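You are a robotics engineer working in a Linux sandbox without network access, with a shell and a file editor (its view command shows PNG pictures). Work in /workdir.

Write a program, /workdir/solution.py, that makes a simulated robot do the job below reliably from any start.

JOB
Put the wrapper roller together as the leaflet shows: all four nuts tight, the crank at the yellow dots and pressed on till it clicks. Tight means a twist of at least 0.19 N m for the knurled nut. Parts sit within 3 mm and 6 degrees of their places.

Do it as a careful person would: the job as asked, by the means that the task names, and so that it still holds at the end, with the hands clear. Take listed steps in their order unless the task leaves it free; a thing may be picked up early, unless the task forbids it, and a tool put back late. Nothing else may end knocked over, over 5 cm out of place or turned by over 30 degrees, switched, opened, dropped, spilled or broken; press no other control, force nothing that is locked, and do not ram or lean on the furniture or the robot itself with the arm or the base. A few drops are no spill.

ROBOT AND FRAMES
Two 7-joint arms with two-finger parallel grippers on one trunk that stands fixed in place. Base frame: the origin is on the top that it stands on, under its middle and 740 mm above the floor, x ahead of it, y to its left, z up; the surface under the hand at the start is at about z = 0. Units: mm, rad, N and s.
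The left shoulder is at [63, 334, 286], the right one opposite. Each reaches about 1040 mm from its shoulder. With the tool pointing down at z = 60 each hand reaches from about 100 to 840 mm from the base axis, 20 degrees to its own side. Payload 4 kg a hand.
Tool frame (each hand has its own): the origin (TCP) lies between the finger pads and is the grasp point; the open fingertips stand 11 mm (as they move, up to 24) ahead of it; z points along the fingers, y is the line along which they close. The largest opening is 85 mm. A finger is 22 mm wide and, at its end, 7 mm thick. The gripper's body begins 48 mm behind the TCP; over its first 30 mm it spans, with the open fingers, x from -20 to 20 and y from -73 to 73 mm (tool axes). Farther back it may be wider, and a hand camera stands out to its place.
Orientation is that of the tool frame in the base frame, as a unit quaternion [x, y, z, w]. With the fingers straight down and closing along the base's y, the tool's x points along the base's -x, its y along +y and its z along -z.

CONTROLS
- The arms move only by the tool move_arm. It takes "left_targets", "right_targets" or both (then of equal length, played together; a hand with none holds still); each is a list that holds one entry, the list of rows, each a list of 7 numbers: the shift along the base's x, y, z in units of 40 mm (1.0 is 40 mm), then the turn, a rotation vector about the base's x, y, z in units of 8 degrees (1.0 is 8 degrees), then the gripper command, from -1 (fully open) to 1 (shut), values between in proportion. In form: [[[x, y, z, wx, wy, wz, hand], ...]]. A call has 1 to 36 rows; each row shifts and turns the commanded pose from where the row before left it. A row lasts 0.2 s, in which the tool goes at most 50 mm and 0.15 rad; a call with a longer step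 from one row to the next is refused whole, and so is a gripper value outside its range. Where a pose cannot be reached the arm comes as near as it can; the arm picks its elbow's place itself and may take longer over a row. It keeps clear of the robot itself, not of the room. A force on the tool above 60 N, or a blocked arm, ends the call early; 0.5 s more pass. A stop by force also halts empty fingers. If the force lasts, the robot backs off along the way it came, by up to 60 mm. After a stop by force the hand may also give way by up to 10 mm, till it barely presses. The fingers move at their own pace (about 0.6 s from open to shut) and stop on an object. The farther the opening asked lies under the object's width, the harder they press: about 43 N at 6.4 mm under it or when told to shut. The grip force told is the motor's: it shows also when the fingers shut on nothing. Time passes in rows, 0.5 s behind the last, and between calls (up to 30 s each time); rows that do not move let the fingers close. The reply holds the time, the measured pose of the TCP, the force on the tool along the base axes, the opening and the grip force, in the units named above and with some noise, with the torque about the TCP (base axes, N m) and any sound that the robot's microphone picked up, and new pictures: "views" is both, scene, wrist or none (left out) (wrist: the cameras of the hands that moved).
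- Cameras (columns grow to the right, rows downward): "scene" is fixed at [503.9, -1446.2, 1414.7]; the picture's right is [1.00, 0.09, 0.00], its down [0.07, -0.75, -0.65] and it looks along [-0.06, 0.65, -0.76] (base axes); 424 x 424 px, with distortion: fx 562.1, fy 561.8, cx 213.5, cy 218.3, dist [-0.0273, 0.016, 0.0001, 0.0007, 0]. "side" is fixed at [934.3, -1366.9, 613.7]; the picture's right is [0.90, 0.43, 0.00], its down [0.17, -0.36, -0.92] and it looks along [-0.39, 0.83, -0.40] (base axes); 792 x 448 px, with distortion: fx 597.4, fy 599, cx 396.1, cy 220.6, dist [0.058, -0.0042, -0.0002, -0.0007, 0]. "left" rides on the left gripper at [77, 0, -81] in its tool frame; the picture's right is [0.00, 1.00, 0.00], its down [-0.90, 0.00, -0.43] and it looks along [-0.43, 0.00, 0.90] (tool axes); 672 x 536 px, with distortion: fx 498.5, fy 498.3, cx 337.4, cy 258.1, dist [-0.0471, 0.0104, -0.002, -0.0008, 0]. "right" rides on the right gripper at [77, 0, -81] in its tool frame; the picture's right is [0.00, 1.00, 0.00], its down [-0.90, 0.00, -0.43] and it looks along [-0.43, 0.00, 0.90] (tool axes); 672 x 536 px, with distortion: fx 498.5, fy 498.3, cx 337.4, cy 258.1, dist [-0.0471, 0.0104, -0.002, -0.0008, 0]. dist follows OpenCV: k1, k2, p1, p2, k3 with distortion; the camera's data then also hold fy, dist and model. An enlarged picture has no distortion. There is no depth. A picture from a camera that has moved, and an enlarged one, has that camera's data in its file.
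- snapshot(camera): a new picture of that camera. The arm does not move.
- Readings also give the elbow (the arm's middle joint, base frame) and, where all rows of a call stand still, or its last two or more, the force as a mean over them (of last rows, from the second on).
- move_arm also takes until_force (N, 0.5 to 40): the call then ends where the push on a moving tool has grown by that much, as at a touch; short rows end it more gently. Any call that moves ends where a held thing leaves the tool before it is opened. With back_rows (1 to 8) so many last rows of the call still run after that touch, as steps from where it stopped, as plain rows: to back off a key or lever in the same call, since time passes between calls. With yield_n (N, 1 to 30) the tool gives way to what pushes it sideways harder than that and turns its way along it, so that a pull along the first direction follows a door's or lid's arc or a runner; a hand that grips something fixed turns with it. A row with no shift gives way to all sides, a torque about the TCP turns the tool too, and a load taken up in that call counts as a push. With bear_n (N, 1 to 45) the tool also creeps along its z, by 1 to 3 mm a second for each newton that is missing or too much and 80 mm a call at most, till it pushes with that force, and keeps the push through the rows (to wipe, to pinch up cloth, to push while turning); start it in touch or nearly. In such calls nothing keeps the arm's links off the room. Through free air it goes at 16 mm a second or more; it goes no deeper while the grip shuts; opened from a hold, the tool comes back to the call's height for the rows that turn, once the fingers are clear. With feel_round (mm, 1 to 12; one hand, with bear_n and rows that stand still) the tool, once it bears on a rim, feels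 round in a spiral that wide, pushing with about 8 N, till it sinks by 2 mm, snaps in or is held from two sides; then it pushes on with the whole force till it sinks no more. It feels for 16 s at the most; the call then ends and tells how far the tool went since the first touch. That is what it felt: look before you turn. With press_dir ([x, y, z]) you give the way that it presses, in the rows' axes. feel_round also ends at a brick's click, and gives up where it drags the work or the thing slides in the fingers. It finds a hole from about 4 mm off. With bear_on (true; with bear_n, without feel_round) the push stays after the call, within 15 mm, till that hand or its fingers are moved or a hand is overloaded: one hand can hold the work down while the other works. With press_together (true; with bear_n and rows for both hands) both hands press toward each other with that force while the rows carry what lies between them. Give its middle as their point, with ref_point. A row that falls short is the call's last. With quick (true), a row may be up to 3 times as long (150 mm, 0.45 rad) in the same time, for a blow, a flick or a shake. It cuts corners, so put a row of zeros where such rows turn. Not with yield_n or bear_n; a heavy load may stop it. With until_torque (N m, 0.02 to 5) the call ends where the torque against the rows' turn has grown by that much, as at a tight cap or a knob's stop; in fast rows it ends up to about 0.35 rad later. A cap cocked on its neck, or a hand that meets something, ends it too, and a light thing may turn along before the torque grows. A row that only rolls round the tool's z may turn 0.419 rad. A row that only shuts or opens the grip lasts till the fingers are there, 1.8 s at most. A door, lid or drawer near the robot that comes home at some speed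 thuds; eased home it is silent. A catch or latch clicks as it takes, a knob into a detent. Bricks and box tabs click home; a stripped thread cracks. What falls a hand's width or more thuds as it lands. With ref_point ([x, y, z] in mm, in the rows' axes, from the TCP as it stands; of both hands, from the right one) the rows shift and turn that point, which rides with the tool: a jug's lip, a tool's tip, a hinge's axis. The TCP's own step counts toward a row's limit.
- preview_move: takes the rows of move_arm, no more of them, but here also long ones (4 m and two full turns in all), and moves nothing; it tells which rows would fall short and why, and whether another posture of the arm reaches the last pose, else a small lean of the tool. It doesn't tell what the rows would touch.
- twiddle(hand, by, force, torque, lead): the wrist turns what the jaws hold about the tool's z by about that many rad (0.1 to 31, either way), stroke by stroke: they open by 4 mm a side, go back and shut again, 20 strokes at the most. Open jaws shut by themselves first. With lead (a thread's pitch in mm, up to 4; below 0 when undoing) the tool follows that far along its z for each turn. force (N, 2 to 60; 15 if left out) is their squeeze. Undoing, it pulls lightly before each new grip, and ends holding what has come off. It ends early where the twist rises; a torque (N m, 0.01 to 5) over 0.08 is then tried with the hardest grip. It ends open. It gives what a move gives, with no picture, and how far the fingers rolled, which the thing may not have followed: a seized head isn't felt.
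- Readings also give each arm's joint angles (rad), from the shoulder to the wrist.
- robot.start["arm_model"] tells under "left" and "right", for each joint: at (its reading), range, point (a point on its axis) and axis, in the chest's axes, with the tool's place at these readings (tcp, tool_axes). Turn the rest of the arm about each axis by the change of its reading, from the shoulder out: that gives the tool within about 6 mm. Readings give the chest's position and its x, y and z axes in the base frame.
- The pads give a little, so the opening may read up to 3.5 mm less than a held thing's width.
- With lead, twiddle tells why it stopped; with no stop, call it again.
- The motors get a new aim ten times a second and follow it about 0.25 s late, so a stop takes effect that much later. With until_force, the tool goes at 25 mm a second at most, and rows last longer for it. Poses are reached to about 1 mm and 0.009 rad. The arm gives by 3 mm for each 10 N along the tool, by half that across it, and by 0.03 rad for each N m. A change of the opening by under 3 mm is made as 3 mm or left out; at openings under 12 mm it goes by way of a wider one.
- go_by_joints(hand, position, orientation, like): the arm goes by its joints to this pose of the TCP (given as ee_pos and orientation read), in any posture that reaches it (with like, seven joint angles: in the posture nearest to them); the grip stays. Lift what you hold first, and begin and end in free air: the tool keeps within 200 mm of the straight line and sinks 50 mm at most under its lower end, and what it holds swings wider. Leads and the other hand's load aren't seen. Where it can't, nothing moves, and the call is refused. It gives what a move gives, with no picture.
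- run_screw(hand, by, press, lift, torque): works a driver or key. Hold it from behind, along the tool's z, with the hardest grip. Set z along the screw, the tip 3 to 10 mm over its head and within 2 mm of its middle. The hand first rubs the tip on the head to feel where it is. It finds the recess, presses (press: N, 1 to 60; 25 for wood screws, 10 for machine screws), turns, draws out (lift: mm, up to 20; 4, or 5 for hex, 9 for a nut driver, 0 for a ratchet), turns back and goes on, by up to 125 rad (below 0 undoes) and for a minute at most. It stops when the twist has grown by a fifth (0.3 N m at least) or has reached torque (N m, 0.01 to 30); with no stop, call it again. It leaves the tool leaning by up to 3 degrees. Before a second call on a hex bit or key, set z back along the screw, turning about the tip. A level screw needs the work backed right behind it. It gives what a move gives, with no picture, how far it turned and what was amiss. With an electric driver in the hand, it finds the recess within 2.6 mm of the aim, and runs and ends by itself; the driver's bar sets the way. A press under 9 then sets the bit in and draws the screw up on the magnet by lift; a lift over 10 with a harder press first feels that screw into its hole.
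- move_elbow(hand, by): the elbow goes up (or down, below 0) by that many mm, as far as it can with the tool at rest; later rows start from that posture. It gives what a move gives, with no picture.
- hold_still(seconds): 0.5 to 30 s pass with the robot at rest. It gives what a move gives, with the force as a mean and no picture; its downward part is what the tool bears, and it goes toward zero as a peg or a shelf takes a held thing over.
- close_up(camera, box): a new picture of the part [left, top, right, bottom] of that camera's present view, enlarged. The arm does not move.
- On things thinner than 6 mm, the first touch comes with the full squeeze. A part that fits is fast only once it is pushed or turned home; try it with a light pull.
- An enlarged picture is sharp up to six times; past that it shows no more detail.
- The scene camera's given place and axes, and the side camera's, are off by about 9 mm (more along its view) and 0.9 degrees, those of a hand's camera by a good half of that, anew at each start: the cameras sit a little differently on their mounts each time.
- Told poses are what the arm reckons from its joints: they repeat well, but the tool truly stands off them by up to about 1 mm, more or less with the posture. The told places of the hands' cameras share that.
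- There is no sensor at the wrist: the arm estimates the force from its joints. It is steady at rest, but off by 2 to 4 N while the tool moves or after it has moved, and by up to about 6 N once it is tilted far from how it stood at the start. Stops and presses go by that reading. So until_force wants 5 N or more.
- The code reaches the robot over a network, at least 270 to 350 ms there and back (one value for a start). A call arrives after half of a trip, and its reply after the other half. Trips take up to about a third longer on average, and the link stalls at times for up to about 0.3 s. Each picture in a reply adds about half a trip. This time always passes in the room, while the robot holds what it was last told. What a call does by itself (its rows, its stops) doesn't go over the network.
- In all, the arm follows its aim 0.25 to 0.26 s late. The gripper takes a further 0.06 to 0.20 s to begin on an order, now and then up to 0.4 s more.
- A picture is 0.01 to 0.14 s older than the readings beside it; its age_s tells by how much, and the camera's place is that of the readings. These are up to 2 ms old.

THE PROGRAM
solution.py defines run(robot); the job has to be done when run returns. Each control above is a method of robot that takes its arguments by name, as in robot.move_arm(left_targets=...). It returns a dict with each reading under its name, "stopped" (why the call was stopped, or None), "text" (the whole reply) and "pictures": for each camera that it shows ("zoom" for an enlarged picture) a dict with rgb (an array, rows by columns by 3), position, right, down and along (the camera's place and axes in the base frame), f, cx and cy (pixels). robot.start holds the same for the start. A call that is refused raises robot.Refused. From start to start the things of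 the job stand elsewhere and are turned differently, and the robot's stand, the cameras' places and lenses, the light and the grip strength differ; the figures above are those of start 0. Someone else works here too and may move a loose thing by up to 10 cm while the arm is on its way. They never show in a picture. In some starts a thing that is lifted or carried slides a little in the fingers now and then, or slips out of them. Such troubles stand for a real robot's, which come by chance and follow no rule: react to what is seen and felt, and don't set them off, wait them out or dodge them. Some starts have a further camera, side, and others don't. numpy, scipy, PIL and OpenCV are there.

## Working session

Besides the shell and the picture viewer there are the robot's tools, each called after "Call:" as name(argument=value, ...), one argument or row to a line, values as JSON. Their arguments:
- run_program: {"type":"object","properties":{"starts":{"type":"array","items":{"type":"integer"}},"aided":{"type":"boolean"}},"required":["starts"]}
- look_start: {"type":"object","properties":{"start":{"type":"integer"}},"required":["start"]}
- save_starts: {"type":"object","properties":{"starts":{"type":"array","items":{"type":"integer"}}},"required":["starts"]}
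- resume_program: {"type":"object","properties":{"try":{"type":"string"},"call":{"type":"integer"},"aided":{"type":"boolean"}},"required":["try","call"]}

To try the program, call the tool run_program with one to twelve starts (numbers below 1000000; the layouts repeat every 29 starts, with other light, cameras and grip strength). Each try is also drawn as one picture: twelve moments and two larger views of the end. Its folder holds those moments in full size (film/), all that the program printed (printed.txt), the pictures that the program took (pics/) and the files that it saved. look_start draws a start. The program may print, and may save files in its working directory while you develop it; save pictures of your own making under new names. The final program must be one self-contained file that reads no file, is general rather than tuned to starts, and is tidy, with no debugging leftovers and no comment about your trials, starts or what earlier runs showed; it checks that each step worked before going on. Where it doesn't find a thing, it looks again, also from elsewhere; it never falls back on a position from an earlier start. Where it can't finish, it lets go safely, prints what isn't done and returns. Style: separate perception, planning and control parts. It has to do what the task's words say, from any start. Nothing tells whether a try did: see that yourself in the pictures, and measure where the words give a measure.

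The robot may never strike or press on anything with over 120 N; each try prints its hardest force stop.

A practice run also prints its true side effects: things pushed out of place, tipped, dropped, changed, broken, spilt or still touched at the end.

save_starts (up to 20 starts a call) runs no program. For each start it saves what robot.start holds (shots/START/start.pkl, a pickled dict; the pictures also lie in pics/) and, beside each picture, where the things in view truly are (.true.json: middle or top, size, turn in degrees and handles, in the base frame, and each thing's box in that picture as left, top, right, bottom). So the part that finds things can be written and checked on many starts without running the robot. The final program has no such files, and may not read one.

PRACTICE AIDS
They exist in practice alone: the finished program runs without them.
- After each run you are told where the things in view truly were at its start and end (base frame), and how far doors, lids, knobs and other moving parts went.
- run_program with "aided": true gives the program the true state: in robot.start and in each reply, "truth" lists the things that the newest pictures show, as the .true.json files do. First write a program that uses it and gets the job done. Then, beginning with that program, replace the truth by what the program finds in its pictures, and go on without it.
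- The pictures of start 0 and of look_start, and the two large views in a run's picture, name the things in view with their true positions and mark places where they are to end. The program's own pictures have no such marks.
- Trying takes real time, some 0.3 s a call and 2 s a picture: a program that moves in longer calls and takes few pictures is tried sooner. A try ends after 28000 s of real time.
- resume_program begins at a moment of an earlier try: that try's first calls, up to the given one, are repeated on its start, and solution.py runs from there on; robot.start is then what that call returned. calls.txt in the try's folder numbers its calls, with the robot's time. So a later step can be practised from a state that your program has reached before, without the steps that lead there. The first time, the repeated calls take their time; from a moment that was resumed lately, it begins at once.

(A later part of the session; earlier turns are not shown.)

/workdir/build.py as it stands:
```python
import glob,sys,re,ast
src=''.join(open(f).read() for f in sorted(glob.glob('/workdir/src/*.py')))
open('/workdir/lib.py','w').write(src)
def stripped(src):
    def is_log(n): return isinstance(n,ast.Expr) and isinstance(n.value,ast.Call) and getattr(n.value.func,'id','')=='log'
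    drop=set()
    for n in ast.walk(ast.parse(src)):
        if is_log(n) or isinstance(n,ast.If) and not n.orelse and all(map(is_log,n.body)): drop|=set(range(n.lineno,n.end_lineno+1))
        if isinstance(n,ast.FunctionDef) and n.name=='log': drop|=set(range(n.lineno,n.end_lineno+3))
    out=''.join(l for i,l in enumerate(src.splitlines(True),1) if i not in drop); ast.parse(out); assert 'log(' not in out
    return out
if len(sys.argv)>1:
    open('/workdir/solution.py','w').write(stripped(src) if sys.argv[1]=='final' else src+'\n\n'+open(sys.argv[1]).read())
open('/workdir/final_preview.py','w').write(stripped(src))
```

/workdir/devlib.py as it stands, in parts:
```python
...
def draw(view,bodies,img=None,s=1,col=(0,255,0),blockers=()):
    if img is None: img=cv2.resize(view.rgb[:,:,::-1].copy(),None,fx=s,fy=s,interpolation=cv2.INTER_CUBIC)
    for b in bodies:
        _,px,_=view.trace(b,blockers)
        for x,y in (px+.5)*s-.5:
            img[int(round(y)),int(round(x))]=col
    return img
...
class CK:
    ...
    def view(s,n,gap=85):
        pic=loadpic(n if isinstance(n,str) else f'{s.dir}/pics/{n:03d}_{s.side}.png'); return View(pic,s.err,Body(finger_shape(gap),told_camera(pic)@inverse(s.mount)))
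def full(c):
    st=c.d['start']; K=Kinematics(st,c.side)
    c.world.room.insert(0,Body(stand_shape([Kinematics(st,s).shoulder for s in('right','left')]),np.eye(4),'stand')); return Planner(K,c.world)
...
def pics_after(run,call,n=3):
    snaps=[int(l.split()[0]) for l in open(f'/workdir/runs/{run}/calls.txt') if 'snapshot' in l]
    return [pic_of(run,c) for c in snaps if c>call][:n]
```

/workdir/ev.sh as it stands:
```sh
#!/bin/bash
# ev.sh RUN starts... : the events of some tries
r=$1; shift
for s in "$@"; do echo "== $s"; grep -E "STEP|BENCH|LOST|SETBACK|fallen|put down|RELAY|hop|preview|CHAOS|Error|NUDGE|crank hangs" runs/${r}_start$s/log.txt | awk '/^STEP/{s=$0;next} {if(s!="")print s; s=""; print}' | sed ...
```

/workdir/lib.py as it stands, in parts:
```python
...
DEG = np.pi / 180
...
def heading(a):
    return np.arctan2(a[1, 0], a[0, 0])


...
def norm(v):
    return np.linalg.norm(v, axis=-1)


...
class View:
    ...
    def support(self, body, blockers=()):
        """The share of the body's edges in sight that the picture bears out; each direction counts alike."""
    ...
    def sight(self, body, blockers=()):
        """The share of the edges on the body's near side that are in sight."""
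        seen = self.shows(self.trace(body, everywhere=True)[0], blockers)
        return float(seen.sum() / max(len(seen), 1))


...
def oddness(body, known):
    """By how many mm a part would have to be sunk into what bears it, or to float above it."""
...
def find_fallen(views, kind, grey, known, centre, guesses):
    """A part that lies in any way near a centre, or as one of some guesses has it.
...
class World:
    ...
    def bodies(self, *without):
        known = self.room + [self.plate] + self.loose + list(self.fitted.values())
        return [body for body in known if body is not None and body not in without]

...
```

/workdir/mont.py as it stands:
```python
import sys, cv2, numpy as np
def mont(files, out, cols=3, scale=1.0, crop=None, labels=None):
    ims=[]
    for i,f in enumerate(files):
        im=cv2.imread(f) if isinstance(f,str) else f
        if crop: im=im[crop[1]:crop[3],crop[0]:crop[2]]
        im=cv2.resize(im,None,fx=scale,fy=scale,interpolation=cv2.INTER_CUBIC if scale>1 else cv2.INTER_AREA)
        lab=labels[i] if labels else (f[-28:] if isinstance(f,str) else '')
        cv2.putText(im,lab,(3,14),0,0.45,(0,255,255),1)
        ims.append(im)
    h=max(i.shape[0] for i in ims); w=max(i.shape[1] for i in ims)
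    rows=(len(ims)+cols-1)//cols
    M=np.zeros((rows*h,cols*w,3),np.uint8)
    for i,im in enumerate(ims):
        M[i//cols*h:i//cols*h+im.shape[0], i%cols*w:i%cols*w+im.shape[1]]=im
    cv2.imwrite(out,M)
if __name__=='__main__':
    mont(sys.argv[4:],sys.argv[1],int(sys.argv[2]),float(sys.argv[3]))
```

```bash
cd /workdir; for s in 1031 1035 1037; do N=200 ./ev.sh 054 $s | tail -22; done
```

```text
 fallen ramp 0.4 [ 514.34 -285.91 68.13] [-0.02 -0.21 -0.98]
 fallen ramp 0.59 [ 527.69 -240.15 34.94] [-0.01 -0.46 0.89]
 fallen ramp 0.28 [ 564.69 -280.84 73.1 ] [0.92 0.12 0.37]
 fallen ramp 0.37 [ 530.59 -233.57 48.98] [-0.16 -0.08 0.98]
 fallen ramp 0.56 [ 527.79 -240.15 35.34] [ 0. -0.46 0.89]
 fallen ramp 0.28 [ 475.24 -134.47 26.12] [-0.03 0.47 -0.88]
 fallen ramp 0.35 [ 467.42 -118.52 55.13] [ 0.42 0.88 -0.2 ]
 fallen ramp 0.35 [ 524.85 -246.57 31.12] [-0. -1. -0.08]
 fallen ramp 0.2 [ 488.67 -237.47 81.22] [-1. -0.03 -0.01]
 fallen ramp 0.18 [ 395.97 -212.57 44.67] [-0.1 0.99 -0.01]
 fallen ramp 0.37 [ 408.95 -107.28 83.41] [ 1. -0.04 0.08]
 fallen ramp 0.2 [494.57 -90.66 36.67] [0.08 0.99 0.11]
 fallen ramp 0.16 [ 457.3 -182.79 49.06] [-0.23 -0.97 -0.05]
 fallen ramp 0.38 [ 522.44 -274.38 46.19] [0. 0.35 0.94]
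 fallen ramp 0.58 [ 527.81 -240.17 35.19] [-0. -0.46 0.89]
 fallen ramp 0.14 [ 613.25 -286.82 74.3 ] [0.99 0.14 0.04]
 fallen ramp 0.56 [ 527.81 -240.12 35.56] [ 0. -0.46 0.89]
 fallen ramp 0.59 [ 527.79 -240.14 35.51] [ 0. -0.46 0.89]
 fallen ramp 0.23 [505.4 -80.88 43.4 ] [-0.19 0.98 0.04]
 fallen ramp 0.38 [496.35 -89.68 34.89] [-0.04 0.98 0.17]
 fallen ramp 0.33 [498.15 -89.6 37.69] [-0.09 0.98 0.19]
 log('STEP',step.name,'call',robot.n); job.do(step); save(job,robot,str(i+1))
 fallen nut 0.44 [ 716.83 -284.84 32.89] [-1. -0. -0.02]
 fallen nut 0.4 [ 716.64 -282.84 32.5 ] [ 0.99 -0. -0.11]
 fallen nut 0.43 [ 363.5 -374.95 12.5 ] [ 1. -0. 0.]
 fallen nut 0.42 [ 419.79 -329.44 56.07] [-0.83 0.53 -0.19]
 fallen nut 0.43 [ 374.58 -367.04 26.5 ] [ 1. -0. 0.]
 fallen nut 0.41 [ 377.42 -316.26 26.5 ] [1. 0. 0.]
 fallen nut 0.42 [ 360.04 -225.13 26.5 ] [ 1. 0. -0.]
 fallen nut 0.41 [ 374.19 -367. 26.5 ] [1. 0. 0.]
 fallen nut 0.43 [ 373.86 -304.78 26.5 ] [ 1. 0. -0.]
 fallen nut 0.45 [ 391.8 -267.1 26.5] [1. 0. 0.]
 fallen nut 0.41 [ 407.63 -336.81 32.38] [ 0.84 -0.54 0.07]
 fallen nut 0.5 [ 387.61 -350.75 26.5 ] [ 1. -0. -0.]
 fallen nut 0.35 [ 370.28 -364.93 26.5 ] [ 1. -0. -0.]
 fallen nut 0.4 [ 434.47 -311.53 28.03] [-0.61 0.72 -0.32]
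 fallen nut 0.44 [ 477.52 -267.43 26.5 ] [1. 0. 0.]
 fallen nut 0.44 [ 384.56 -354.74 26.5 ] [ 1. -0. -0.]
 fallen nut 0.4 [ 463.79 -264.22 26.5 ] [ 1. -0. 0.]
 fallen nut 0.54 [ 392.2 -347.39 26.5 ] [ 1. 0. -0.]
 fallen nut 0.34 [ 372.58 -232.48 26.5 ] [1. 0. 0.]
 fallen nut 0.38 [ 373.46 -342.46 20.85] [-0. -0. -1.]
 fallen nut 0.43 [ 371.92 -364.28 26.5 ] [ 1. 0. -0.]
 log('STEP',step.name,'call',robot.n); job.do(step); save(job,robot,str(i+1))
 fallen pressure roller 0.16 [ 386.47 -171.84 74.35] [ 0.52 -0.84 -0.15]
 fallen pressure roller 0.0 None None
 fallen pressure roller 0.25 [ 429.7 -177.27 17.44] [-0.02 0. -1. ]
      2  fallen pressure roller 0.0 None None
 fallen pressure roller 0.22 [ 463.85 -168.91 53.23] [-0.06 -0. 1. ]
 fallen pressure roller 0.41 [ 441.2 -167.24 17. ] [ 0. 0.71 -0.7 ]
 fallen pressure roller 0.44 [ 441.42 -166.52 18.22] [ 0.02 1. -0. ]
 fallen pressure roller 0.41 [ 441.23 -167.02 16.94] [0. 0. 1.]
 fallen pressure roller 0.35 [ 441.26 -167.17 16.61] [0. 0. 1.]
 fallen pressure roller 0.27 [ 435.2 -185.36 23.81] [-0.02 0. 1. ]
 fallen pressure roller 0.24 [ 352.26 -240.36 93.55] [ 0. -0. 1.]
 fallen pressure roller 0.24 [ 434.87 -185.02 23.42] [-0.01 0. 1. ]
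 fallen pressure roller 0.22 [ 385.71 -168.38 76.67] [ 0.58 0.14 -0.8 ]
 fallen pressure roller 0.37 [ 441.09 -166.94 16.78] [0. 0.76 0.65]
 fallen pressure roller 0.0 None None
 fallen pressure roller 0.22 [ 430.45 -185.73 26.9 ] [-0.01 0.76 0.65]
      2  fallen pressure roller 0.0 None None
 fallen pressure roller 0.22 [ 463.42 -168.88 52.39] [-0.07 -0. 1. ]
 fallen pressure roller 0.41 [ 441.37 -167.16 16.78] [-0.01 0.76 0.65]
 fallen pressure roller 0.45 [ 441.35 -166.41 17.87] [ 0.01 -0.65 0.76]
 fallen pressure roller 0.39 [ 441.18 -167.06 17.03] [0. 0. 1.]
 log('STEP',step.name,'call',robot.n); job.do(step); save(job,robot,str(i+1))
```

```bash
cd /workdir; cat src/d_finding.py
```

```text
def plate_grey(views, plate):
    """The plate's colour, against which all other colours are judged."""
    return np.median(np.vstack([v.rgb[v.silhouette(plate) & ~v.silhouette(v.hand)] for v in views]), 0)


def paint_mask(view, paint, grey):
    """The pixels that have one of the parts' colours."""
    hue, depth, light = cv2.cvtColor(view.smooth / grey.astype(np.float32), cv2.COLOR_RGB2HSV).transpose(2, 0, 1)
    if paint == "red":
        return ((hue < 14) | (hue > 345)) & (depth > 0.35)
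    if paint == "brass":
        return (hue > 28) & (hue < 72) & ((depth > 0.56) | (hue > 46) & (depth > 0.24) & (light > 1.2))
    if paint == "wood":
        return (hue > 28) & (hue < 42) & (depth > 0.27) & (depth < 0.58)
    if paint == "blue":
        return (hue > 195) & (hue < 245) & (depth > 0.3)
    size = int((30 if paint == "black" else 13) * view.scale(view.cast(view.middle, 0)[0])) | 1
    window = cv2.getStructuringElement(cv2.MORPH_RECT if paint == "black" else cv2.MORPH_ELLIPSE, (size, size))
    around = cv2.morphologyEx(light, cv2.MORPH_CLOSE, window)
    return (depth < 0.3) & (light < np.maximum(0.72 * around, 0.85 * (paint == "black")))


def upward(up):
    """The turn that brings a direction to the top."""
    return pose(turn=Rotation.align_vectors([Z], [up])[0].as_matrix())


def resting(kind, up, spot, yaw):
    """A part on the table with its middle over a spot, and one of its directions upward."""
    shape, turn = PARTS[kind].shape, spin(Z, yaw) @ upward(up)
    shift = np.r_[spot[:2] - place(turn, shape.centre)[:2], -place(turn, shape.corners)[:, 2].min()]
    return Body(shape, pose(shift) @ turn, kind)


def faintness(body):
    """How much less of its outline a part shows as it lies: a nut is as dark as the plate and as its shadow."""
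    if body.kind != "nut":
        return 0.0
    return 0.15 if abs(body.corners[:, 2].min() - PLATE_TOP) < 0.05 else 0.1 * (1 - abs(body.pose[2, 2]))


def tilt_of(body):
    """How far a part would have to be tipped to lie as it is laid out."""
    return min(np.arccos(np.clip((body.pose @ inverse(turn))[2, 2], -1, 1)) for turn in PARTS[body.kind].turns)


def as_laid_out(body):
    return body.corners[:, 2].min() < 1 and tilt_of(body) < 2 * DEG


def slide(view, guesses, spread, tolerance):
    """Slide the outlines of some bodies over the picture, up to spread mm; gives them best first."""
    scale = view.scale(guesses[0].centre)
    stride = max(1, int(round(tolerance * scale)))
    shifts = np.arange(-int(spread * scale / stride), int(spread * scale / stride) + 1) * stride
    maps = np.array([cv2.dilate(m, np.ones((2 * stride - 1,) * 2)) for m in view.edge_maps])
    maps = np.pad(maps - 0.6 * maps.mean(0), ((0, 0), (1, 1), (1, 1)))
    found = []
    for body in guesses:
        _, pixels, normals = view.trace(body, everywhere=True)
        keep = slice(None, None, len(pixels) // 120 + 1)
        which = direction_bins(normals[keep])
        columns, rows = (np.clip(np.round(pixels[keep, i, None] + shifts).astype(int) + 1, 0, view.size[i] + 1)
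                         for i in (0, 1))
        scores = maps[which[:, None, None], rows[:, :, None], columns[:, None]].mean(0)
        row, column = np.unravel_index(scores.argmax(), scores.shape)
        spot = view.cast(view.project(body.centre) + shifts[[column, row]], body.centre[2])[0]
        found.append((-scores.max(), len(found), body.at(pose(spot - body.centre) @ body.pose)))
    return [body for _, _, body in sorted(found)]


def best_fit(view, guesses, spread, blockers, leeway=ON_TABLE):
    """The best of some guesses, slid over the picture and refined: (support, body)."""
    tolerance = min(0.065 * guesses[0].shape.radius, 5)
    fits = [refine([view], guess, leeway, 2 * tolerance + 1, blockers, rounds=5)
            for guess in slide(view, guesses, spread, tolerance)[:4]]
    return max(((view.support(fit, blockers), fit) for fit in fits), key=lambda pair: pair[0])


def stray_paint(view, kind, grey, known):
    """Where a view shows a part's paint, and which pixels lie clear of some known bodies."""
    free = np.ones(view.rgb.shape[:2], np.uint8)
    for body in [view.hand] + known:
        free[view.silhouette(body)] = 0
    return paint_mask(view, PARTS[kind].paint, grey), cv2.erode(free, np.ones((5, 5))) > 0


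def find_parts(view, kind, rests, grey, known, allowed):
    """Parts of one kind that a view shows on the table beside the known bodies, at spots that a test allows."""
    part = PARTS[kind]
    painted, free = stray_paint(view, kind, grey, known)
    left = (painted & free).astype(np.float32)
    blur = 0.5 * part.patch * view.scale(view.cast(view.middle, 0)[0])
    found = []
    for _ in range(25):
        _, peak, _, pixel = cv2.minMaxLoc(cv2.GaussianBlur(left, (0, 0), blur))
        if peak < 0.3:
            break
        cv2.circle(left, pixel, int(2.5 * blur), 0, -1)
        fits = []
        for up in rests:
            symmetry = sum(turn[2, 2] > 0.99 for turn in part.turns) if abs(up[2]) > 0.99 else 1
            guesses = [resting(kind, up, np.zeros(3), yaw) for yaw in np.arange(0, 2 * np.pi / symmetry, 7.5 * DEG)]
            spot = view.cast(pixel, place(guesses[0].pose, part.mark)[2])[0]
            if allowed(spot):
                guesses = [guess.at(pose(spot - place(guess.pose, part.mark)) @ guess.pose) for guess in guesses]
                fits.append(best_fit(view, guesses, part.spread, known))
        support, body = max(fits, key=lambda pair: pair[0], default=(0, None))
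        if body and support + faintness(body) > part.proof[0] and view.sight(body, known) > 0.7 \
                and not any(map(body.overlaps, known + found)):
            inside = view.silhouette(body) & free
            if np.sum(painted & inside) > part.proof[1] * np.sum(inside):
                found.append(body)
                left[cv2.dilate(inside.astype(np.uint8), np.ones((7, 7))) > 0] = 0
    return found


def joint_fit(views, guess, known, reach, level=False):
    """A body fitted to several views, freely or on its level: (support, body)."""
    leeway = ON_TABLE if level else np.r_[[reach] * 3, [reach / guess.shape.radius] * 3]
    body = refine(views, guess, leeway, reach, known, rounds=8)
    sights = np.array([view.sight(body, known) for view in views])
    supports = np.array([view.support(body, known) for view in views])
    return float(sights @ supports / max(sights.sum(), 0.5 * len(views))), body


def paint_points(views, kind, grey, known, centre, count):
    """Points in the room round a centre where several views show a part's paint, each with its best view."""
    part = PARTS[kind]
    pitch = min(part.patch / 2, 6)
    side = np.arange(-140, 141, pitch)
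    points = np.stack(np.meshgrid(side + centre[0], side + centre[1], np.arange(5, ROD_TOP, pitch)), -1).reshape(-1, 3)
    alike = [body for body in known if body.kind in PARTS and PARTS[body.kind].paint == part.paint]
    votes = []
    for view in views:
        painted, free = stray_paint(view, kind, grey, alike)
        density = cv2.GaussianBlur((painted & free).astype(np.float32), (0, 0), 0.5 * part.patch * view.scale(centre))
        pixels = view.project(points)
        columns, rows = np.clip(np.round(pixels).astype(int), 0, view.size - 1).T
        votes.append(density[rows, columns] * view.contains(pixels))
    votes = np.array(votes)
    scores = np.sort(votes, 0)[-2:].prod(0) * (0.3 + votes.min(0))
    likely = np.flatnonzero(scores > 0.01)
    likely = likely[np.argsort(-scores[likely])][:20000]
    likely = likely[np.min([body.distance(points[likely]) for body in known], 0) > 1]
    for _ in range(count):
        if len(likely):
            best = likely[0]
            yield points[best], views[votes[:, best].argmax()]
            likely = likely[norm(points[likely] - points[best]) > 1.2 * part.patch + 6]


def attitudes(kind):
    """Sets of turns that cover the ways in which a part may lie: first one for each rest, then one for all others."""
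    part = PARTS[kind]
    count = 130 if part.spindle is None else 50 + 8 * int(part.shape.radius)
    height, angle = 1 - (2 * np.arange(count) + 1) / count, np.arange(count) * np.pi * (3 - np.sqrt(5))
    ups = np.c_[np.sqrt(1 - height ** 2) * np.cos(angle), np.sqrt(1 - height ** 2) * np.sin(angle), height]
    rests = part.rests if part.spindle is None else [tier[0] for tier in part.tiers]
    yield [[spin(Z, yaw) @ upward(up) for yaw in np.arange(0, 360, 7.5) * DEG] for up in rests]
    if part.spindle is None:
        yield [[spin(Z, yaw) @ upward(up) for up in ups for yaw in np.arange(0, 360, 18) * DEG]]
    else:
        yield [[inverse(upward(up)) @ upward(part.spindle) for up in ups]]


def look_alikes(body):
    """A part in the same place but turned by quarter turns, as far as it then fills much the same room."""
    mark, turns = PARTS[body.kind].mark, [pose(turn=turn) for turn in Rotation.create_group("O").as_matrix()]
    if body.kind == "nut":
        turns = [upward(-Z)] + [inverse(upward(way)) for way in RIM]
    turned = [body.at(body.pose @ pose(mark) @ turn @ pose(-mark)) for turn in turns]
    return [other for other in turned if body.distance(other.corners).max() < 0.4 * body.shape.radius]


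def oddness(body, known):
    """By how many mm a part would have to be sunk into what bears it, or to float above it."""
    solids = [Body(SLAB, other.pose) if other.shape is PLATE else other for other in known]
    bottom = body.corners[:, 2].min()
    sunk = -min([bottom] + [body.gap_to(other, 0.0) for other in solids])
    afloat = min([bottom] + [body.gap_to(other, 8.0) for other in known])
    return max(sunk, min(afloat, 5.0))


def guesses_at(point, view, views, kind, turns):
    """The likeliest poses, with some turns, of a part whose paint a view shows at a point."""
    part = PARTS[kind]
    bodies = [Body(part.shape, pose(point - place(turn, part.mark)) @ turn, kind) for turn in turns]
    bodies = [body for body in bodies if body.corners[:, 2].min() > -0.3 * part.spread - 8]
    for body in bodies and slide(view, bodies, 0.7 * part.spread, part.tolerance)[:len(turns) // 100 + 2]:
        ray = unit(body.centre - view.eye) * part.spread
        shifted = [body.at(pose(share * ray) @ body.pose) for share in np.linspace(-0.8, 0.8, 9)]
        yield max(shifted, key=lambda guess: sum(other.evidence(guess, body) for other in views))


def resting_nuts(views, clues, known, centre):
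    """The likeliest poses of a nut at rest, by its edges alone: on the table near some clues, or on the plate."""
    plate = next(body for body in known if body.shape is PLATE)
    spots = place(plate.pose, [(x, y, 0) for x in range(-88, 89, 22) for y in range(-66, 67, 22)])
    spots[:, 2] = PLATE_TOP
    spots = [*spots[norm(spots - centre) < 160], *(point * (1, 1, 0) for point, _ in clues if point[2] < 30)]
    shifts = np.array([(x, y, 0) for x in np.arange(-12, 12.1, 1.2) for y in np.arange(-12, 12.1, 1.2)])
    found = []
    for spot in spots:
        near = [body for body in known if body.distance(spot[None] + 40 * Z)[0] < 110]
        if min([body.distance(spot[None] + 8 * Z)[0] for body in near], default=9) > 2:
            for up, yaw in [(Z, 0), (-Z, 0)] + [(X, yaw * DEG) for yaw in range(0, 360, 20)]:
                body = resting("nut", up, spot, yaw)
                body = body.at(pose(spot[2] * Z) @ body.pose)
                hits = np.vstack([view.hits(body, shifts, near) for view in views])
                scores = hits.sum(0) / max(len(hits), 150)
                found.append((-scores.max(), len(found), body.at(pose(shifts[scores.argmax()]) @ body.pose)))
    best = []
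    for _, _, body in sorted(found):
        if len(best) < 14 and all(norm(body.corners - other.corners).max() > 4 for other in best) \
                and oddness(body, known) < 2.5:
            best.append(body)
    return best


def find_fallen(views, kind, grey, known, centre, guesses):
    """A part that lies in any way near a centre, or as one of some guesses has it.

    Gives (its share of the evidence that it takes to be sure, its likeliest pose or None).
    """
    part, fits = PARTS[kind], [(0.0, None)]
    if len(views) < 2:
        return fits[0]

    def consider(guess, reach, level=False, credit=0.0):
        support, body = joint_fit(views, joint_fit(views, guess, known, reach, level)[1], known, 2, level)
        fits.append((support + credit + faintness(body) - 0.08 * max(oddness(body, known) - 1.2, 0), body))
        fits.sort(key=lambda pair: -pair[0])

    def unsure():
        return fits[0][0] < part.proof[0] + 0.05

    for guess in guesses:
        consider(guess, 3, credit=0.03)
    clues = list(paint_points(views, kind, grey, known, centre, 20))
    for sets in attitudes(kind):
        for point, view in clues[:max(8000 // sum(len(turns) + 200 for turns in sets), 3)]:
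            for turns in sets if unsure() else []:
                for guess in guesses_at(point, view, views, kind, turns):
                    consider(guess, 1.5 * part.tolerance)
    for guess in resting_nuts(views, clues, known, centre) if kind == "nut" and unsure() else []:
        consider(guess, 2, level=True)
    for _, body in fits[:2]:
        for guess in look_alikes(body) if body else []:
            consider(guess, 0.15 * part.shape.radius)
    score, body = fits[0]
    log("  fallen", kind, round(score, 2), body and body.centre, body and body.pose[2, :3])
    return score / (0.9 * part.proof[0]), body and settled(body)


def settled(body):
    """A part's measured pose, tidied: a round part turned its usual way up, one on the table laid flat."""
    part = PARTS[body.kind]
    if part.spindle is not None:
        options = [body.pose @ spin(part.spindle, angle) for angle in np.arange(360) * DEG]
        body = body.at(max(options, key=lambda option: option[2, :3] @ (Z if part.spindle[0] else X)))
    up = max(part.rests, key=lambda up: body.pose[2, :3] @ up)
    flat = resting(body.kind, up, body.centre, heading(body.pose @ inverse(upward(up))))
    return flat if norm(flat.corners - body.corners).max() < 3 else body


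def find_leaflet(views, plate):
    """The leaflet on its stand behind the plate."""
    guesses = [Body(LEAFLET, plate.pose @ pose((x, LEAFLET_Y, 0)), "leaflet") for x in range(-120, 121, 8)]
    views = sorted(views, key=lambda view: -view.sight(guesses[len(guesses) // 2]))[:4]

    def evidence(body):
        return sum(view.pulls(body, 4 * view.scale(body.centre))[3].sum() for view in views)

    return refine(views, max(guesses, key=evidence), reach=8)


def find_rollers(view, plate, grey):
    """The cradle and the rollers in it, as far as a view shows them."""
    guesses = [Body(CRADLE, plate.pose @ pose((0, CRADLE_Y, 0)) @ spin(Z, yaw * DEG), "cradle")
               for yaw in range(-12, 13, 3)]
    support, cradle = best_fit(view, guesses, 60, [])
    berths = [cradle.pose @ pose((0, y * CRADLE_PITCH / 2, CRADLE_AXIS)) @ turn for y in (-1, 1) for turn in HALF_TURN]
    found = [cradle]
    for kind in ("drive roller", "pressure roller"):
        painted = paint_mask(view, PARTS[kind].paint, grey)
        gears = [painted[view.silhouette(Body(GEAR, berth))] for berth in berths]
        shares = [gear.mean() if len(gear) else 0 for gear in gears]
        guess = Body(PARTS[kind].shape, berths[int(np.argmax(shares))], kind)
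        found.append(refine([view], guess, np.array([5, 1, 1e-3, 1e-5, 1e-5, 0.01]), 5, [cradle], guess.pose[:3, :3]))
        if max(shares) < 0.25 or view.support(found[-1], [cradle]) < PARTS[kind].proof[0]:
            found.pop()
    return found if support > 0.4 else []


def sighted(view, body, blockers):
    """A loose part where a view shows it, near where it was thought to be; None if it is not there."""
    for guesses, spread in (([body], 0), ([body.at(nudged(body.pose, np.r_[np.zeros(5), a * DEG], body.centre))
                                           for a in range(-15, 16, 5)], 12)):
        support, seen = best_fit(view, guesses, spread, blockers)
        if support + faintness(seen) > 0.7 * PARTS[body.kind].proof[0]:
            return seen
    return None


def knocked(views, body, blockers):
    """A loose part as some views show it, pushed a little or not; None if they should show it there and do not."""
    view, proof = max(views, key=lambda view: view.sight(body, blockers)), PARTS[body.kind].proof[0] - faintness(body)
    support = joint_fit(views, body, blockers, 1.5, level=True)[0]
    if view.sight(body, blockers) < 0.7 or support > proof:
        return body
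    guesses = [body.at(nudged(body.pose, np.r_[np.zeros(5), a * DEG], body.centre)) for a in range(-40, 41, 5)]
    rival_support, rival = joint_fit(views, best_fit(view, guesses, 40, blockers)[1], blockers, 2, level=True)
    log("  knocked", body.kind, round(support, 2), round(rival_support, 2), rival.centre - body.centre)
    if rival_support > max(support + 0.12, 0.8 * proof) and not any(map(rival.overlaps, blockers)):
        return rival
    return body if support > 0.7 * proof else None


def likelier(view, body, blockers):
    """A part turned over in its place, if a view clearly speaks for that; else the part itself."""
    rivals = [other for other in map(settled, look_alikes(body)) if oddness(other, blockers) < 1.5]
    fits = [best_fit(view, [other], 3, blockers) for other in rivals]
    support, rival = max(fits, key=lambda pair: pair[0], default=(0, None))
    log("   likelier", round(best_fit(view, [body], 3, blockers)[0], 2), round(support, 2))
    return rival if support > best_fit(view, [body], 3, blockers)[0] + 0.15 else body


def held_pose(view, expected, blockers):
    """A held part as a view shows it. It can slide and swing between the pads, but hardly across them."""
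    tool = view.hand.pose
    pads = place(tool, 14 * Z)

    def fitted(guess):
        fit = refine([view], guess, np.array([0.7, 0.7, 2, 0.012, 0.08, 0.012]), 2.5, blockers, tool[:3, :3], 8, pads)
        return view.support(fit, blockers), fit

    support, held = fitted(expected)
    slid = [expected.at(nudged(expected.pose, np.r_[tool[:3, :3] @ (x, 0, z), angle * DEG * tool[:3, 1]], pads))
            for x, z, angle in itertools.product(range(-9, 10, 3), range(-6, 13, 3), range(-21, 22, 7))]
    slid.sort(key=lambda guess: -view.evidence(guess, expected))
    rival_support, rival = max(map(fitted, slid[:5]), key=lambda pair: pair[0])
    if rival_support > support + 0.1: log("   rival", round(support, 2), round(rival_support, 2), pose_error(held.pose, rival.pose))
    return rival if rival_support > support + 0.12 else held


def seat_in_view(view, world, step, held):
    """A step's seat as this view shows its guides."""
    blockers = world.bodies() + [held]
    plate = refine([view], world.plate, np.array([1, 1, 0.7, 0.002, 0.002, 0.004]), 1.5,
                   [body for body in blockers if body is not world.plate])
    shift = plate.pose @ inverse(world.plate.pose)
    errors = []
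    for name in step.guides:
        known = world.fitted[name]
        guide = refine([view], known.at(shift @ known.pose), np.array([1, 1, 0.3, 0.005, 0.005, 0.02]), 1.5,
                       [body for body in blockers if body is not known])
        guide_seat = next(other.seat for other in STEPS if other.name == name)
        errors.append(place(inverse(plate.pose), guide.pose[:3, 3]) - guide_seat[:3, 3])
        log("   guide", errors[-1], rotation_between(known.pose, guide.pose) / DEG, round(view.support(guide, [b for b in blockers if b is not known]), 2))
    log("   plate", plate.pose[:3, 3] - world.plate.pose[:3, 3], rotation_between(world.plate.pose, plate.pose) / DEG,
        round(view.support(plate, [b for b in blockers if b is not world.plate]), 2))
    return plate.pose @ pose(np.mean(errors, 0) * (1, 1, 0) if errors else np.zeros(3)) @ step.seat


def misplacement(body, seat):
    """How far a part is from a seat, as the shift of its middle and the tilt (or turn) that matters."""
    part = PARTS[body.kind]
    shift = body.centre - place(seat, part.shape.centre)
    if part.spindle is not None:
        return shift, np.arccos(np.clip(body.pose[:3, :3] @ part.spindle @ seat[:3, :3] @ part.spindle, -1, 1))
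    if body.kind == "crank":
        return (body.pose - seat)[:3, 3], np.arccos(np.clip(body.pose[:3, 0] @ seat[:3, 0], -1, 1))
    return shift, min(norm(rotation_between(body.pose, seat @ turn)) for turn in part.turns)


def hanging_crank(view, seat, blockers):
    """The crank on its shaft, swung as a view shows it."""
    guesses = [Body(PARTS["crank"].shape, seat @ spin(X, angle * DEG), "crank") for angle in range(-45, 46, 5)]
    fits = [refine([view], guess, np.array([2, 0.5, 0.3, 0.1, 0.005, 0.005]), 3, blockers, seat[:3, :3], 6, seat[:3, 3])
            for guess in guesses]
    return max(fits, key=lambda fit: view.support(fit, blockers))


def covered(view, spots, blockers):
    """On which spots of the table a view would have shown a part."""
    inside = view.contains(view.project(spots), 45) & (unit(view.eye - spots)[:, 2] > 0.65)
    for offset in (0 * Z, (20, 0, 5), (-20, 0, 5), (0, 20, 5), (0, -20, 5), (0, 0, FRAME_HEIGHT)):
        inside &= view.shows(spots + offset + Z, blockers if offset[2] == 0 else ())
    return inside
```

```bash
cd /workdir; cat devlib.py; cat t40.py | head -30; for s in 1031 1037 1035; do grep -nE "STEP|CHAOS|LOST|SETBACK|CHECKPOINT|fallen|knocked" runs/054_start$s/log.txt | awk '/STEP/{buf=""} {buf=buf"\n"$0} END{print buf}' | head -24 | cut -c1-140; done
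```

```text
import json,cv2,pickle,numpy as np
from lib import *
np.set_printoptions(precision=2,suppress=True,linewidth=170)
def loadpic(f):
    d=json.load(open(f[:-4]+'.json')); d['rgb']=cv2.imread(f)[:,:,::-1].copy(); return d
def draw(view,bodies,img=None,s=1,col=(0,255,0),blockers=()):
    if img is None: img=cv2.resize(view.rgb[:,:,::-1].copy(),None,fx=s,fy=s,interpolation=cv2.INTER_CUBIC)
    for b in bodies:
        _,px,_=view.trace(b,blockers)
        for x,y in (px+.5)*s-.5:
            img[int(round(y)),int(round(x))]=col
    return img
import glob
from mont import mont
def survey(r):
    d=pickle.load(open(glob.glob(f'runs/{r}/survey.pkl')[0],'rb'))
    vs=[View(s['pic'],d['err'],Body(finger_shape(85),s['tool'])) for s in d['shots']]
    return d,vs,Body(PLATE,d['plate'],'plate')
RUNS=['011_start10','012_start2','012_start25','012_start28','013_start0','013_start5','013_start13','013_start6','013_start20']
TRUTH=pickle.load(open('/workdir/truth.pkl','rb'))
NAME={'side frame':'frame','bridge bar':'bar','bearing block':'block','dough ramp':'ramp','knurled nut':'nut','crank':'crank','drive roller':'drive roller','pressure roller':'pressure roller'}
def truth_bodies(s):
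    out=[]
    for t in TRUTH[s%29]:
        k=NAME[t['name']]
        if k in('crank','drive roller','pressure roller'): continue
        out.append(Body(PARTS[k].shape,pose((*t['centre'][:2],0),(0,0,t['yaw']*DEG)),k))
    return out
def crop(view,body,size=160,others=(),pad=1.5):
    c=view.project(body.centre); r=body.shape.radius*view.scale(body.centre)*pad; s=size/(2*r)
    A=np.array([[s,0,size/2-s*c[0]],[0,s,size/2-s*c[1]]])
    im=cv2.warpAffine(view.rgb[:,:,::-1].copy(),A,(size,size),flags=cv2.INTER_CUBIC)
    for b,col in [(body,(0,255,0))]+[(o,(255,0,255)) for o in others]:
        for x,y in view.trace(b)[1]@A[:,:2].T+A[:,2]:
            if 0<=x<size-1 and 0<=y<size-1: im[int(round(y)),int(round(x))]=col
    return im
def truth_world(s):
    st=pickle.load(open(f'/workdir/shots/{s}/start.pkl','rb')); K=Kinematics(st,'right')
    stand=Body(stand_shape([K.shoulder,Kinematics(st,'left').shoulder]),np.eye(4),'stand')
    R={NAME[t['name']]:t for t in TRUTH[s]}; a,b=np.array(R['drive roller']['centre']),np.array(R['pressure roller']['centre'])
    c=place(spin(Z,45*DEG),(a+b)/2); u=round((c[0]-25)/50)*50+25; v=round((c[1]-167-30)/50)*50+30
    plate=Body(PLATE,spin(Z,-45*DEG)@pose((u,v,0)),'plate'); yaw=spin(Z,(R['drive roller']['yaw']-90)*DEG)
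    room=[stand,Body(CRADLE,pose((*((a+b)/2)[:2],0))@yaw,'cradle'),Body(LEAFLET,plate.pose@pose((0,255,0)),'leaflet'),Body(WALL,plate.pose@pose((0,255,0)),'wall')]
    loose=truth_bodies(s)+[Body(PARTS[k].shape,pose(R[k]['centre'])@yaw,k) for k in ('drive roller','pressure roller')]
    return K,World(room,plate,loose)
SH={'plate':PLATE,'cradle':CRADLE,'leaflet':LEAFLET,'wall':WALL,**{k:p.shape for k,p in PARTS.items()}}
class CK:
    def __init__(s,path,side='right'):
        s.d=d=pickle.load(open('/workdir/runs/'+path,'rb')); s.dir='/workdir/runs/'+path.split('/')[0]; s.side=side
        s.err=d['hands'][side]['err']; dec=lambda e:e and Body(SH[e[0]],e[1],e[0])
        s.world=World([dec(e) for e in d['room']],dec(d['plate']),[dec(e) for e in d['loose']],{k:dec(e) for k,e in d['fitted'].items()})
        s.mount=inverse(Arm(type('R',(),{'start':d['start']}),side).tool)@told_camera(d['start']['pictures'][side]); s.load=dec(d['hands'][side]['load']); s.grey=d['grey']
    def view(s,n,gap=85):
        pic=loadpic(n if isinstance(n,str) else f'{s.dir}/pics/{n:03d}_{s.side}.png'); return View(pic,s.err,Body(finger_shape(gap),told_camera(pic)@inverse(s.mount)))
def full(c):
    st=c.d['start']; K=Kinematics(st,c.side)
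    c.world.room.insert(0,Body(stand_shape([Kinematics(st,s).shoulder for s in('right','left')]),np.eye(4),'stand')); return Planner(K,c.world)
def pic_of(run,call,side='right'):
    snaps=[int(l.split()[0]) for l in open(f'/workdir/runs/{run}/calls.txt') if 'snapshot' in l]
    files=sorted((f for f in glob.glob(f'/workdir/runs/{run}/pics/*.png') if not f.split('/')[-1].startswith('000')),key=lambda f:int(f.split('/')[-1].split('_')[0]))
    return files[len(files)-len(snaps)+snaps.index(call)]
def pics_after(run,call,n=3):
    snaps=[int(l.split()[0]) for l in open(f'/workdir/runs/{run}/calls.txt') if 'snapshot' in l]
    return [pic_of(run,c) for c in snaps if c>call][:n]
from t33 import *
c=CK('050_start1025/ck_e376.pkl'); P=full(c); W=c.world
print([(b.kind,b.centre) for b in W.loose if b.kind=='block'], list(W.fitted))
b=find_fallen([c.view(f) for f in pics_after('050_start1025',376)],'block',c.grey,W.bodies(),np.array([329,-402,0.]),[])[1]; W.loose.append(b); why(P,b)
print(inverse(W.plate.pose)@b.pose); print('shoulder',place(inverse(W.plate.pose),P.kinematics.shoulder))
for g in P.holds(b):
    t=b.pose@g.tool; o=W.bodies(b); u=P.usable(b,g,o); op=g.width+9
    print(g.width,(inverse(W.plate.pose)@t)[:3,2].round(2),(inverse(W.plate.pose)@t)[:3,0].round(1),round(P.effort(t),1),bool(u),[(x.kind,round(min(P.room_for(backed(t,d),op,[x]) for d in (0,30,65)))) for x in o if min(P.room_for(backed(t,d),op,[x]) for d in (0,30,65))<2]) if (inverse(W.plate.pose)@t)[1,2]>.4 else 0
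t0=time.time(); print(P.shove(b),time.time()-t0)
mont([c.view(f).rgb[:,:,::-1].copy() for f in pics_after('050_start1025',376,2)],'v/a.png',2,.8)

400:    log('STEP',step.name,'call',robot.n); job.do(step); save(job,robot,str(i+1))

293:    log('STEP',step.name,'call',robot.n); job.do(step); save(job,robot,str(i+1))

449:    log('STEP',step.name,'call',robot.n); job.do(step); save(job,robot,str(i+1))
```

```bash
cd /workdir; for s in 1031 1037 1035; do echo == $s; grep -E "^STEP|CHAOS|LOST|SETBACK|CHECKPOINT|fallen|knocked|survey" runs/054_start$s/log.txt | awk '/^STEP/{buf=""} {buf=buf"\n"$0} END{print buf}' | head -22 | cut -c1-140; done
```

```text
== 1031

STEP back ramp call 752
CHAOS ramp [528.0, -317.9, 191.4] call 768
LOST the ramp slipped out of the fingers
== CHECKPOINT e769 call 769 t 2053.5 real 1881
  fallen ramp 0.93 [ 555.17 -310.57   29.33] [-0.  0.  1.]
CHAOS ramp [503.2, -257.4, 194.6] call 800
LOST the ramp slipped out of the fingers
== CHECKPOINT e801 call 801 t 2119.7 real 1941
  fallen ramp 0.61 [ 527.5  -240.     35.38] [-0.01 -0.46  0.89]
survey 64 ['ramp']
survey 37 ['ramp']
survey 12 ['ramp']
survey 1 ['ramp']
survey 0 ['ramp']
survey 715 ['ramp']
survey 577 ['ramp']
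survey 457 ['ramp']
survey 329 ['ramp']
survey 234 ['ramp']
survey 210 ['ramp']
survey 143 ['ramp']
== 1037

STEP pressure roller call 510
CHAOS pressure roller [411.5, -204.3, 175.1] call 527
LOST the pressure roller slipped out of the fingers
== CHECKPOINT e528 call 528 t 990.3 real 857
  fallen pressure roller 0.37 [ 441.26 -166.96   16.37] [ 0. -0.  1.]
  fallen pressure roller 0.23 [ 434.67 -185.01   23.15] [-0.02  0.    1.  ]
survey 99 ['pressure roller']
survey 52 ['pressure roller']
survey 17 ['pressure roller']
survey 0 ['pressure roller']
survey 689 ['pressure roller']
survey 556 ['pressure roller']
survey 439 ['pressure roller']
survey 350 ['pressure roller']
survey 268 ['pressure roller']
survey 181 ['pressure roller']
survey 162 ['pressure roller']
survey 100 ['pressure roller']
survey 89 ['pressure roller']
survey 72 ['pressure roller']
survey 57 ['pressure roller']
== 1035

STEP dotted back nut call 998
LOST the nut can't be gripped where it lies
== CHECKPOINT e998 call 998 t 2994.7 real 3386
  fallen nut 0.43 [ 467.   -255.53   26.5 ] [ 1. -0.  0.]
  fallen nut 0.43 [ 469.94 -253.03   26.5 ] [ 1. -0.  0.]
  fallen nut 0.47 [ 374.33 -367.1    26.5 ] [ 1. -0. -0.]
survey 118 ['nut']
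survey 56 ['nut']
survey 26 ['nut']
survey 6 ['nut']
survey 2 ['nut']
survey 1 ['nut']
survey 0 ['nut']
survey 707 ['nut']
survey 604 ['nut']
survey 495 ['nut']
survey 377 ['nut']
survey 348 ['nut']
survey 277 ['nut']
survey 212 ['nut']
survey 189 ['nut']
```

```bash
cd /workdir; export OMP_NUM_THREADS=1 OPENBLAS_NUM_THREADS=1; python3 build.py; cat > t44.py <<'E'
from devlib import *
ims=[]
for run,call,kind,spot in (('054_start1031',801,'ramp',(503,-257,0)),('054_start1037',528,'pressure roller',(411,-204,0))):
    c=CK(f'{run}/ck_e{call}.pkl'); P=full(c); W=c.world
    vs=[c.view(f) for f in pics_after(run,call)]
    s,b=find_fallen(vs,kind,c.grey,W.bodies(),np.array(spot,float),[])
    print(kind,s,b.centre,oddness(b,W.bodies()),[(round(v.sight(b,W.bodies()),2),round(v.support(b,W.bodies()),2)) for v in vs])
    cr=next(x for x in W.bodies() if x.kind=='cradle'); print(' cradle',cr.centre,heading(cr.pose)/DEG,[(round(v.support(cr,W.bodies(cr)+[b]),2)) for v in vs])
    pickle.dump((b.kind,b.pose),open(f'/tmp/{run}.pkl','wb'))
    for v in vs:
        im=draw(v,[b],blockers=W.bodies()); ims.append(draw(v,[cr],im,col=(255,0,255),blockers=W.bodies(cr)+[b]))
mont(ims,'v/a.png',3,.8)
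E
timeout 400 python3 t44.py; python3 build.py x_dev.py
```

```text
ramp 0.9419637173936962 [ 527.5  -240.     35.38] 5.610563959363688 [(1.0, 0.97), (1.0, 0.96), (1.0, 0.96)]
 cradle [ 476.93 -117.87   15.96] -44.41947198524763 [0.13, 0.08, 0.12]
pressure roller 0.8270003050262076 [ 441.26 -166.96   16.5 ] 5.563518872999509 [(0.91, 0.62), (0.9, 0.71), (0.91, 0.83)]
 cradle [ 484.72 -134.19   16.05] -45.67754555389527 [0.16, 0.17, 0.11]
```

View /workdir/v/a.png

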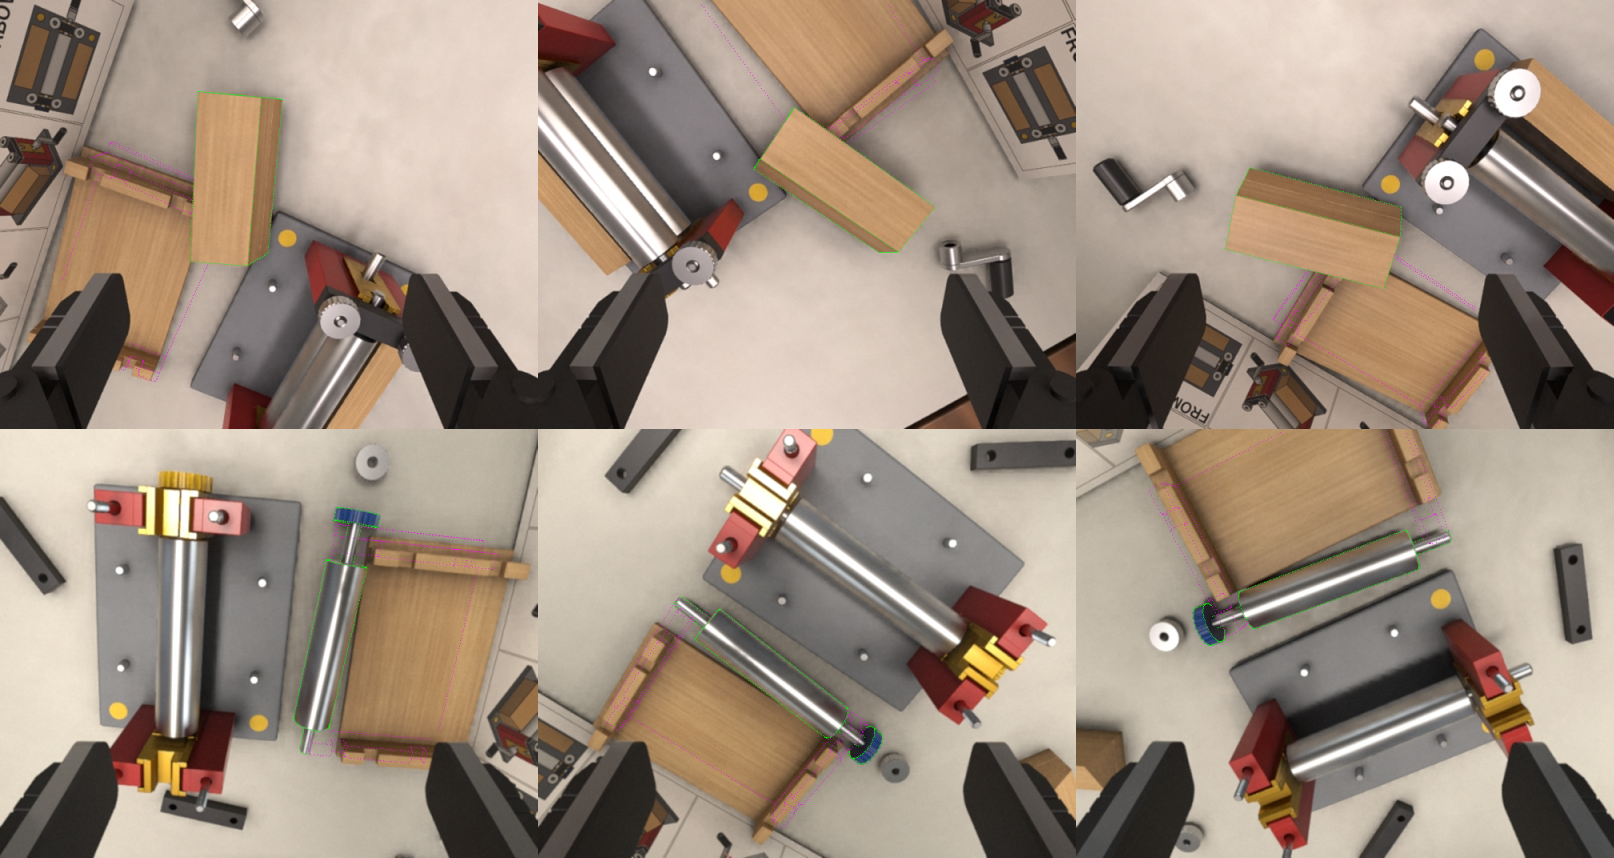

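```bash
cd /workdir; sed -n '/^class World/,/^class Grasp\|^@dataclass/p' src/e_planning.py | head -90; grep -h "^   plate" runs/05[04]_start*/log.txt runs/04[58]_start*/log.txt | python3 -c "
import sys,re,numpy as np
v=np.array([re.findall(r'\[([^\]]*)\]',l)[0].split() for l in sys.stdin],float); print(len(v),np.percentile(np.linalg.norm(v[:,:2],axis=1),[50,90,99,100]))"; N=300 ./ev.sh 054 1035 | grep -v "fallen nut 0.[345]" | tail -40
```

```text
class World:
    """What is known to stand where."""
    room: list
    plate: Body = None
    loose: list = field(default_factory=list)
    fitted: dict = field(default_factory=dict)
    mirages: list = field(default_factory=list)

    def loose_but(self, *without):
        return [body for body in self.loose if body not in without]

    def bodies(self, *without):
        known = self.room + [self.plate] + self.loose + list(self.fitted.values())
        return [body for body in known if body is not None and body not in without]

    def missing(self, *without):
        """The kinds of which fewer are known than the steps need."""
        known = [body.kind for body in self.bodies(*without)]
        return [kind for kind in PARTS if known.count(kind) < sum(step.kind == kind for step in STEPS)]

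    def on_bench(self, point):
        x, y, _ = place(inverse(self.plate.pose), point).T
        return (np.abs(x) < 560) & (np.abs(y) < 400)

    def on_plate(self, body):
        return body.corners[:, 2].max() > PLATE_TOP and body.gap_to(self.plate) < 2 or any(
            body.gap_to(other) < 2 for other in self.fitted.values())

    def is_mirage(self, body):
        """Whether a part was twice believed to lie just there, and did not."""
        return sum(norm(body.centre - spot) < 6 for spot in self.mirages) > 1

    def spots(self, pitch):
        """Points on the table about the plate, with nothing known on them."""
        spots = place(self.plate.pose, box(range(-510, 511, pitch), range(-360, 361, pitch), [0]))
        return spots[np.min([body.distance(spots + 5 * Z) for body in self.bodies()], 0) > 8]


@dataclass
1776 [0.45880279 0.8287027  1.1789814  1.52882308]
== 1035
STEP lower plain block call 159
 RELAY block right [236.14 108.59 16.5 ]
 put down block [236.14 108.59 16.5 ] [0. 0. 1.] True False [ 0. -0.4 -0.58] [0.2 2.8 3.7]
CHAOS block [295.7, -184.5, 184.6] call 200
LOST the block slipped out of the fingers
 fallen block 0.67 [ 297.48 -184.38 53.05] [-0. 0.02 1. ]
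STEP upper plain block call 286
CHAOS block [293.1, -158.9, 184.2] call 302
LOST the block slipped out of the fingers
 fallen block 0.62 [171.47 -49.55 15.34] [ 0.01 -1. -0.01]
 RELAY block right [ 433.96 -633.92 16.5 ]
 put down block [ 433.96 -633.92 16.5 ] [0. 0. 1.] False False [-0.45 -0.2 0.46] [-0.4 1.1 -1.2]
LOST the block was left to find its rest
 fallen block 0.69 [ 432.39 -634.83 17.04] [-0.01 0.02 1. ]
CHAOS block [456.9, -452.6, 68.4] call 379
LOST the block slipped out of the fingers
 fallen block 0.67 [ 454.55 -453.27 17.53] [0. 0.01 1. ]
CHAOS block [437.6, -364.4, 182.7] call 411
LOST the block slipped out of the fingers
 fallen block 0.68 [ 437.19 -365.11 17.44] [ 0.01 -0. 1. ]
STEP plain back nut call 627
LOST the nut is not where it was
LOST the nut did not get tight
 fallen nut 0.74 [ 317.48 -163.35 121.47] [-0.01 -0.01 -1. ]
 RELAY nut right [ 508.25 -460.69 12.39]
LOST the nut slipped out of the fingers
 fallen nut 0.64 [ 406.4 -288.68 26.5 ] [1. 0. 0.]
STEP dotted back nut call 998
LOST the nut can't be gripped where it lies
 hop True [-2.77 -0.29 -1.81 2.11 -0.6 1.38 -0.51] [-1.06 0.01 -0.26 2.24 -0.5 1.08 -1.02]
 log('STEP',step.name,'call',robot.n); job.do(step); save(job,robot,str(i+1))
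```

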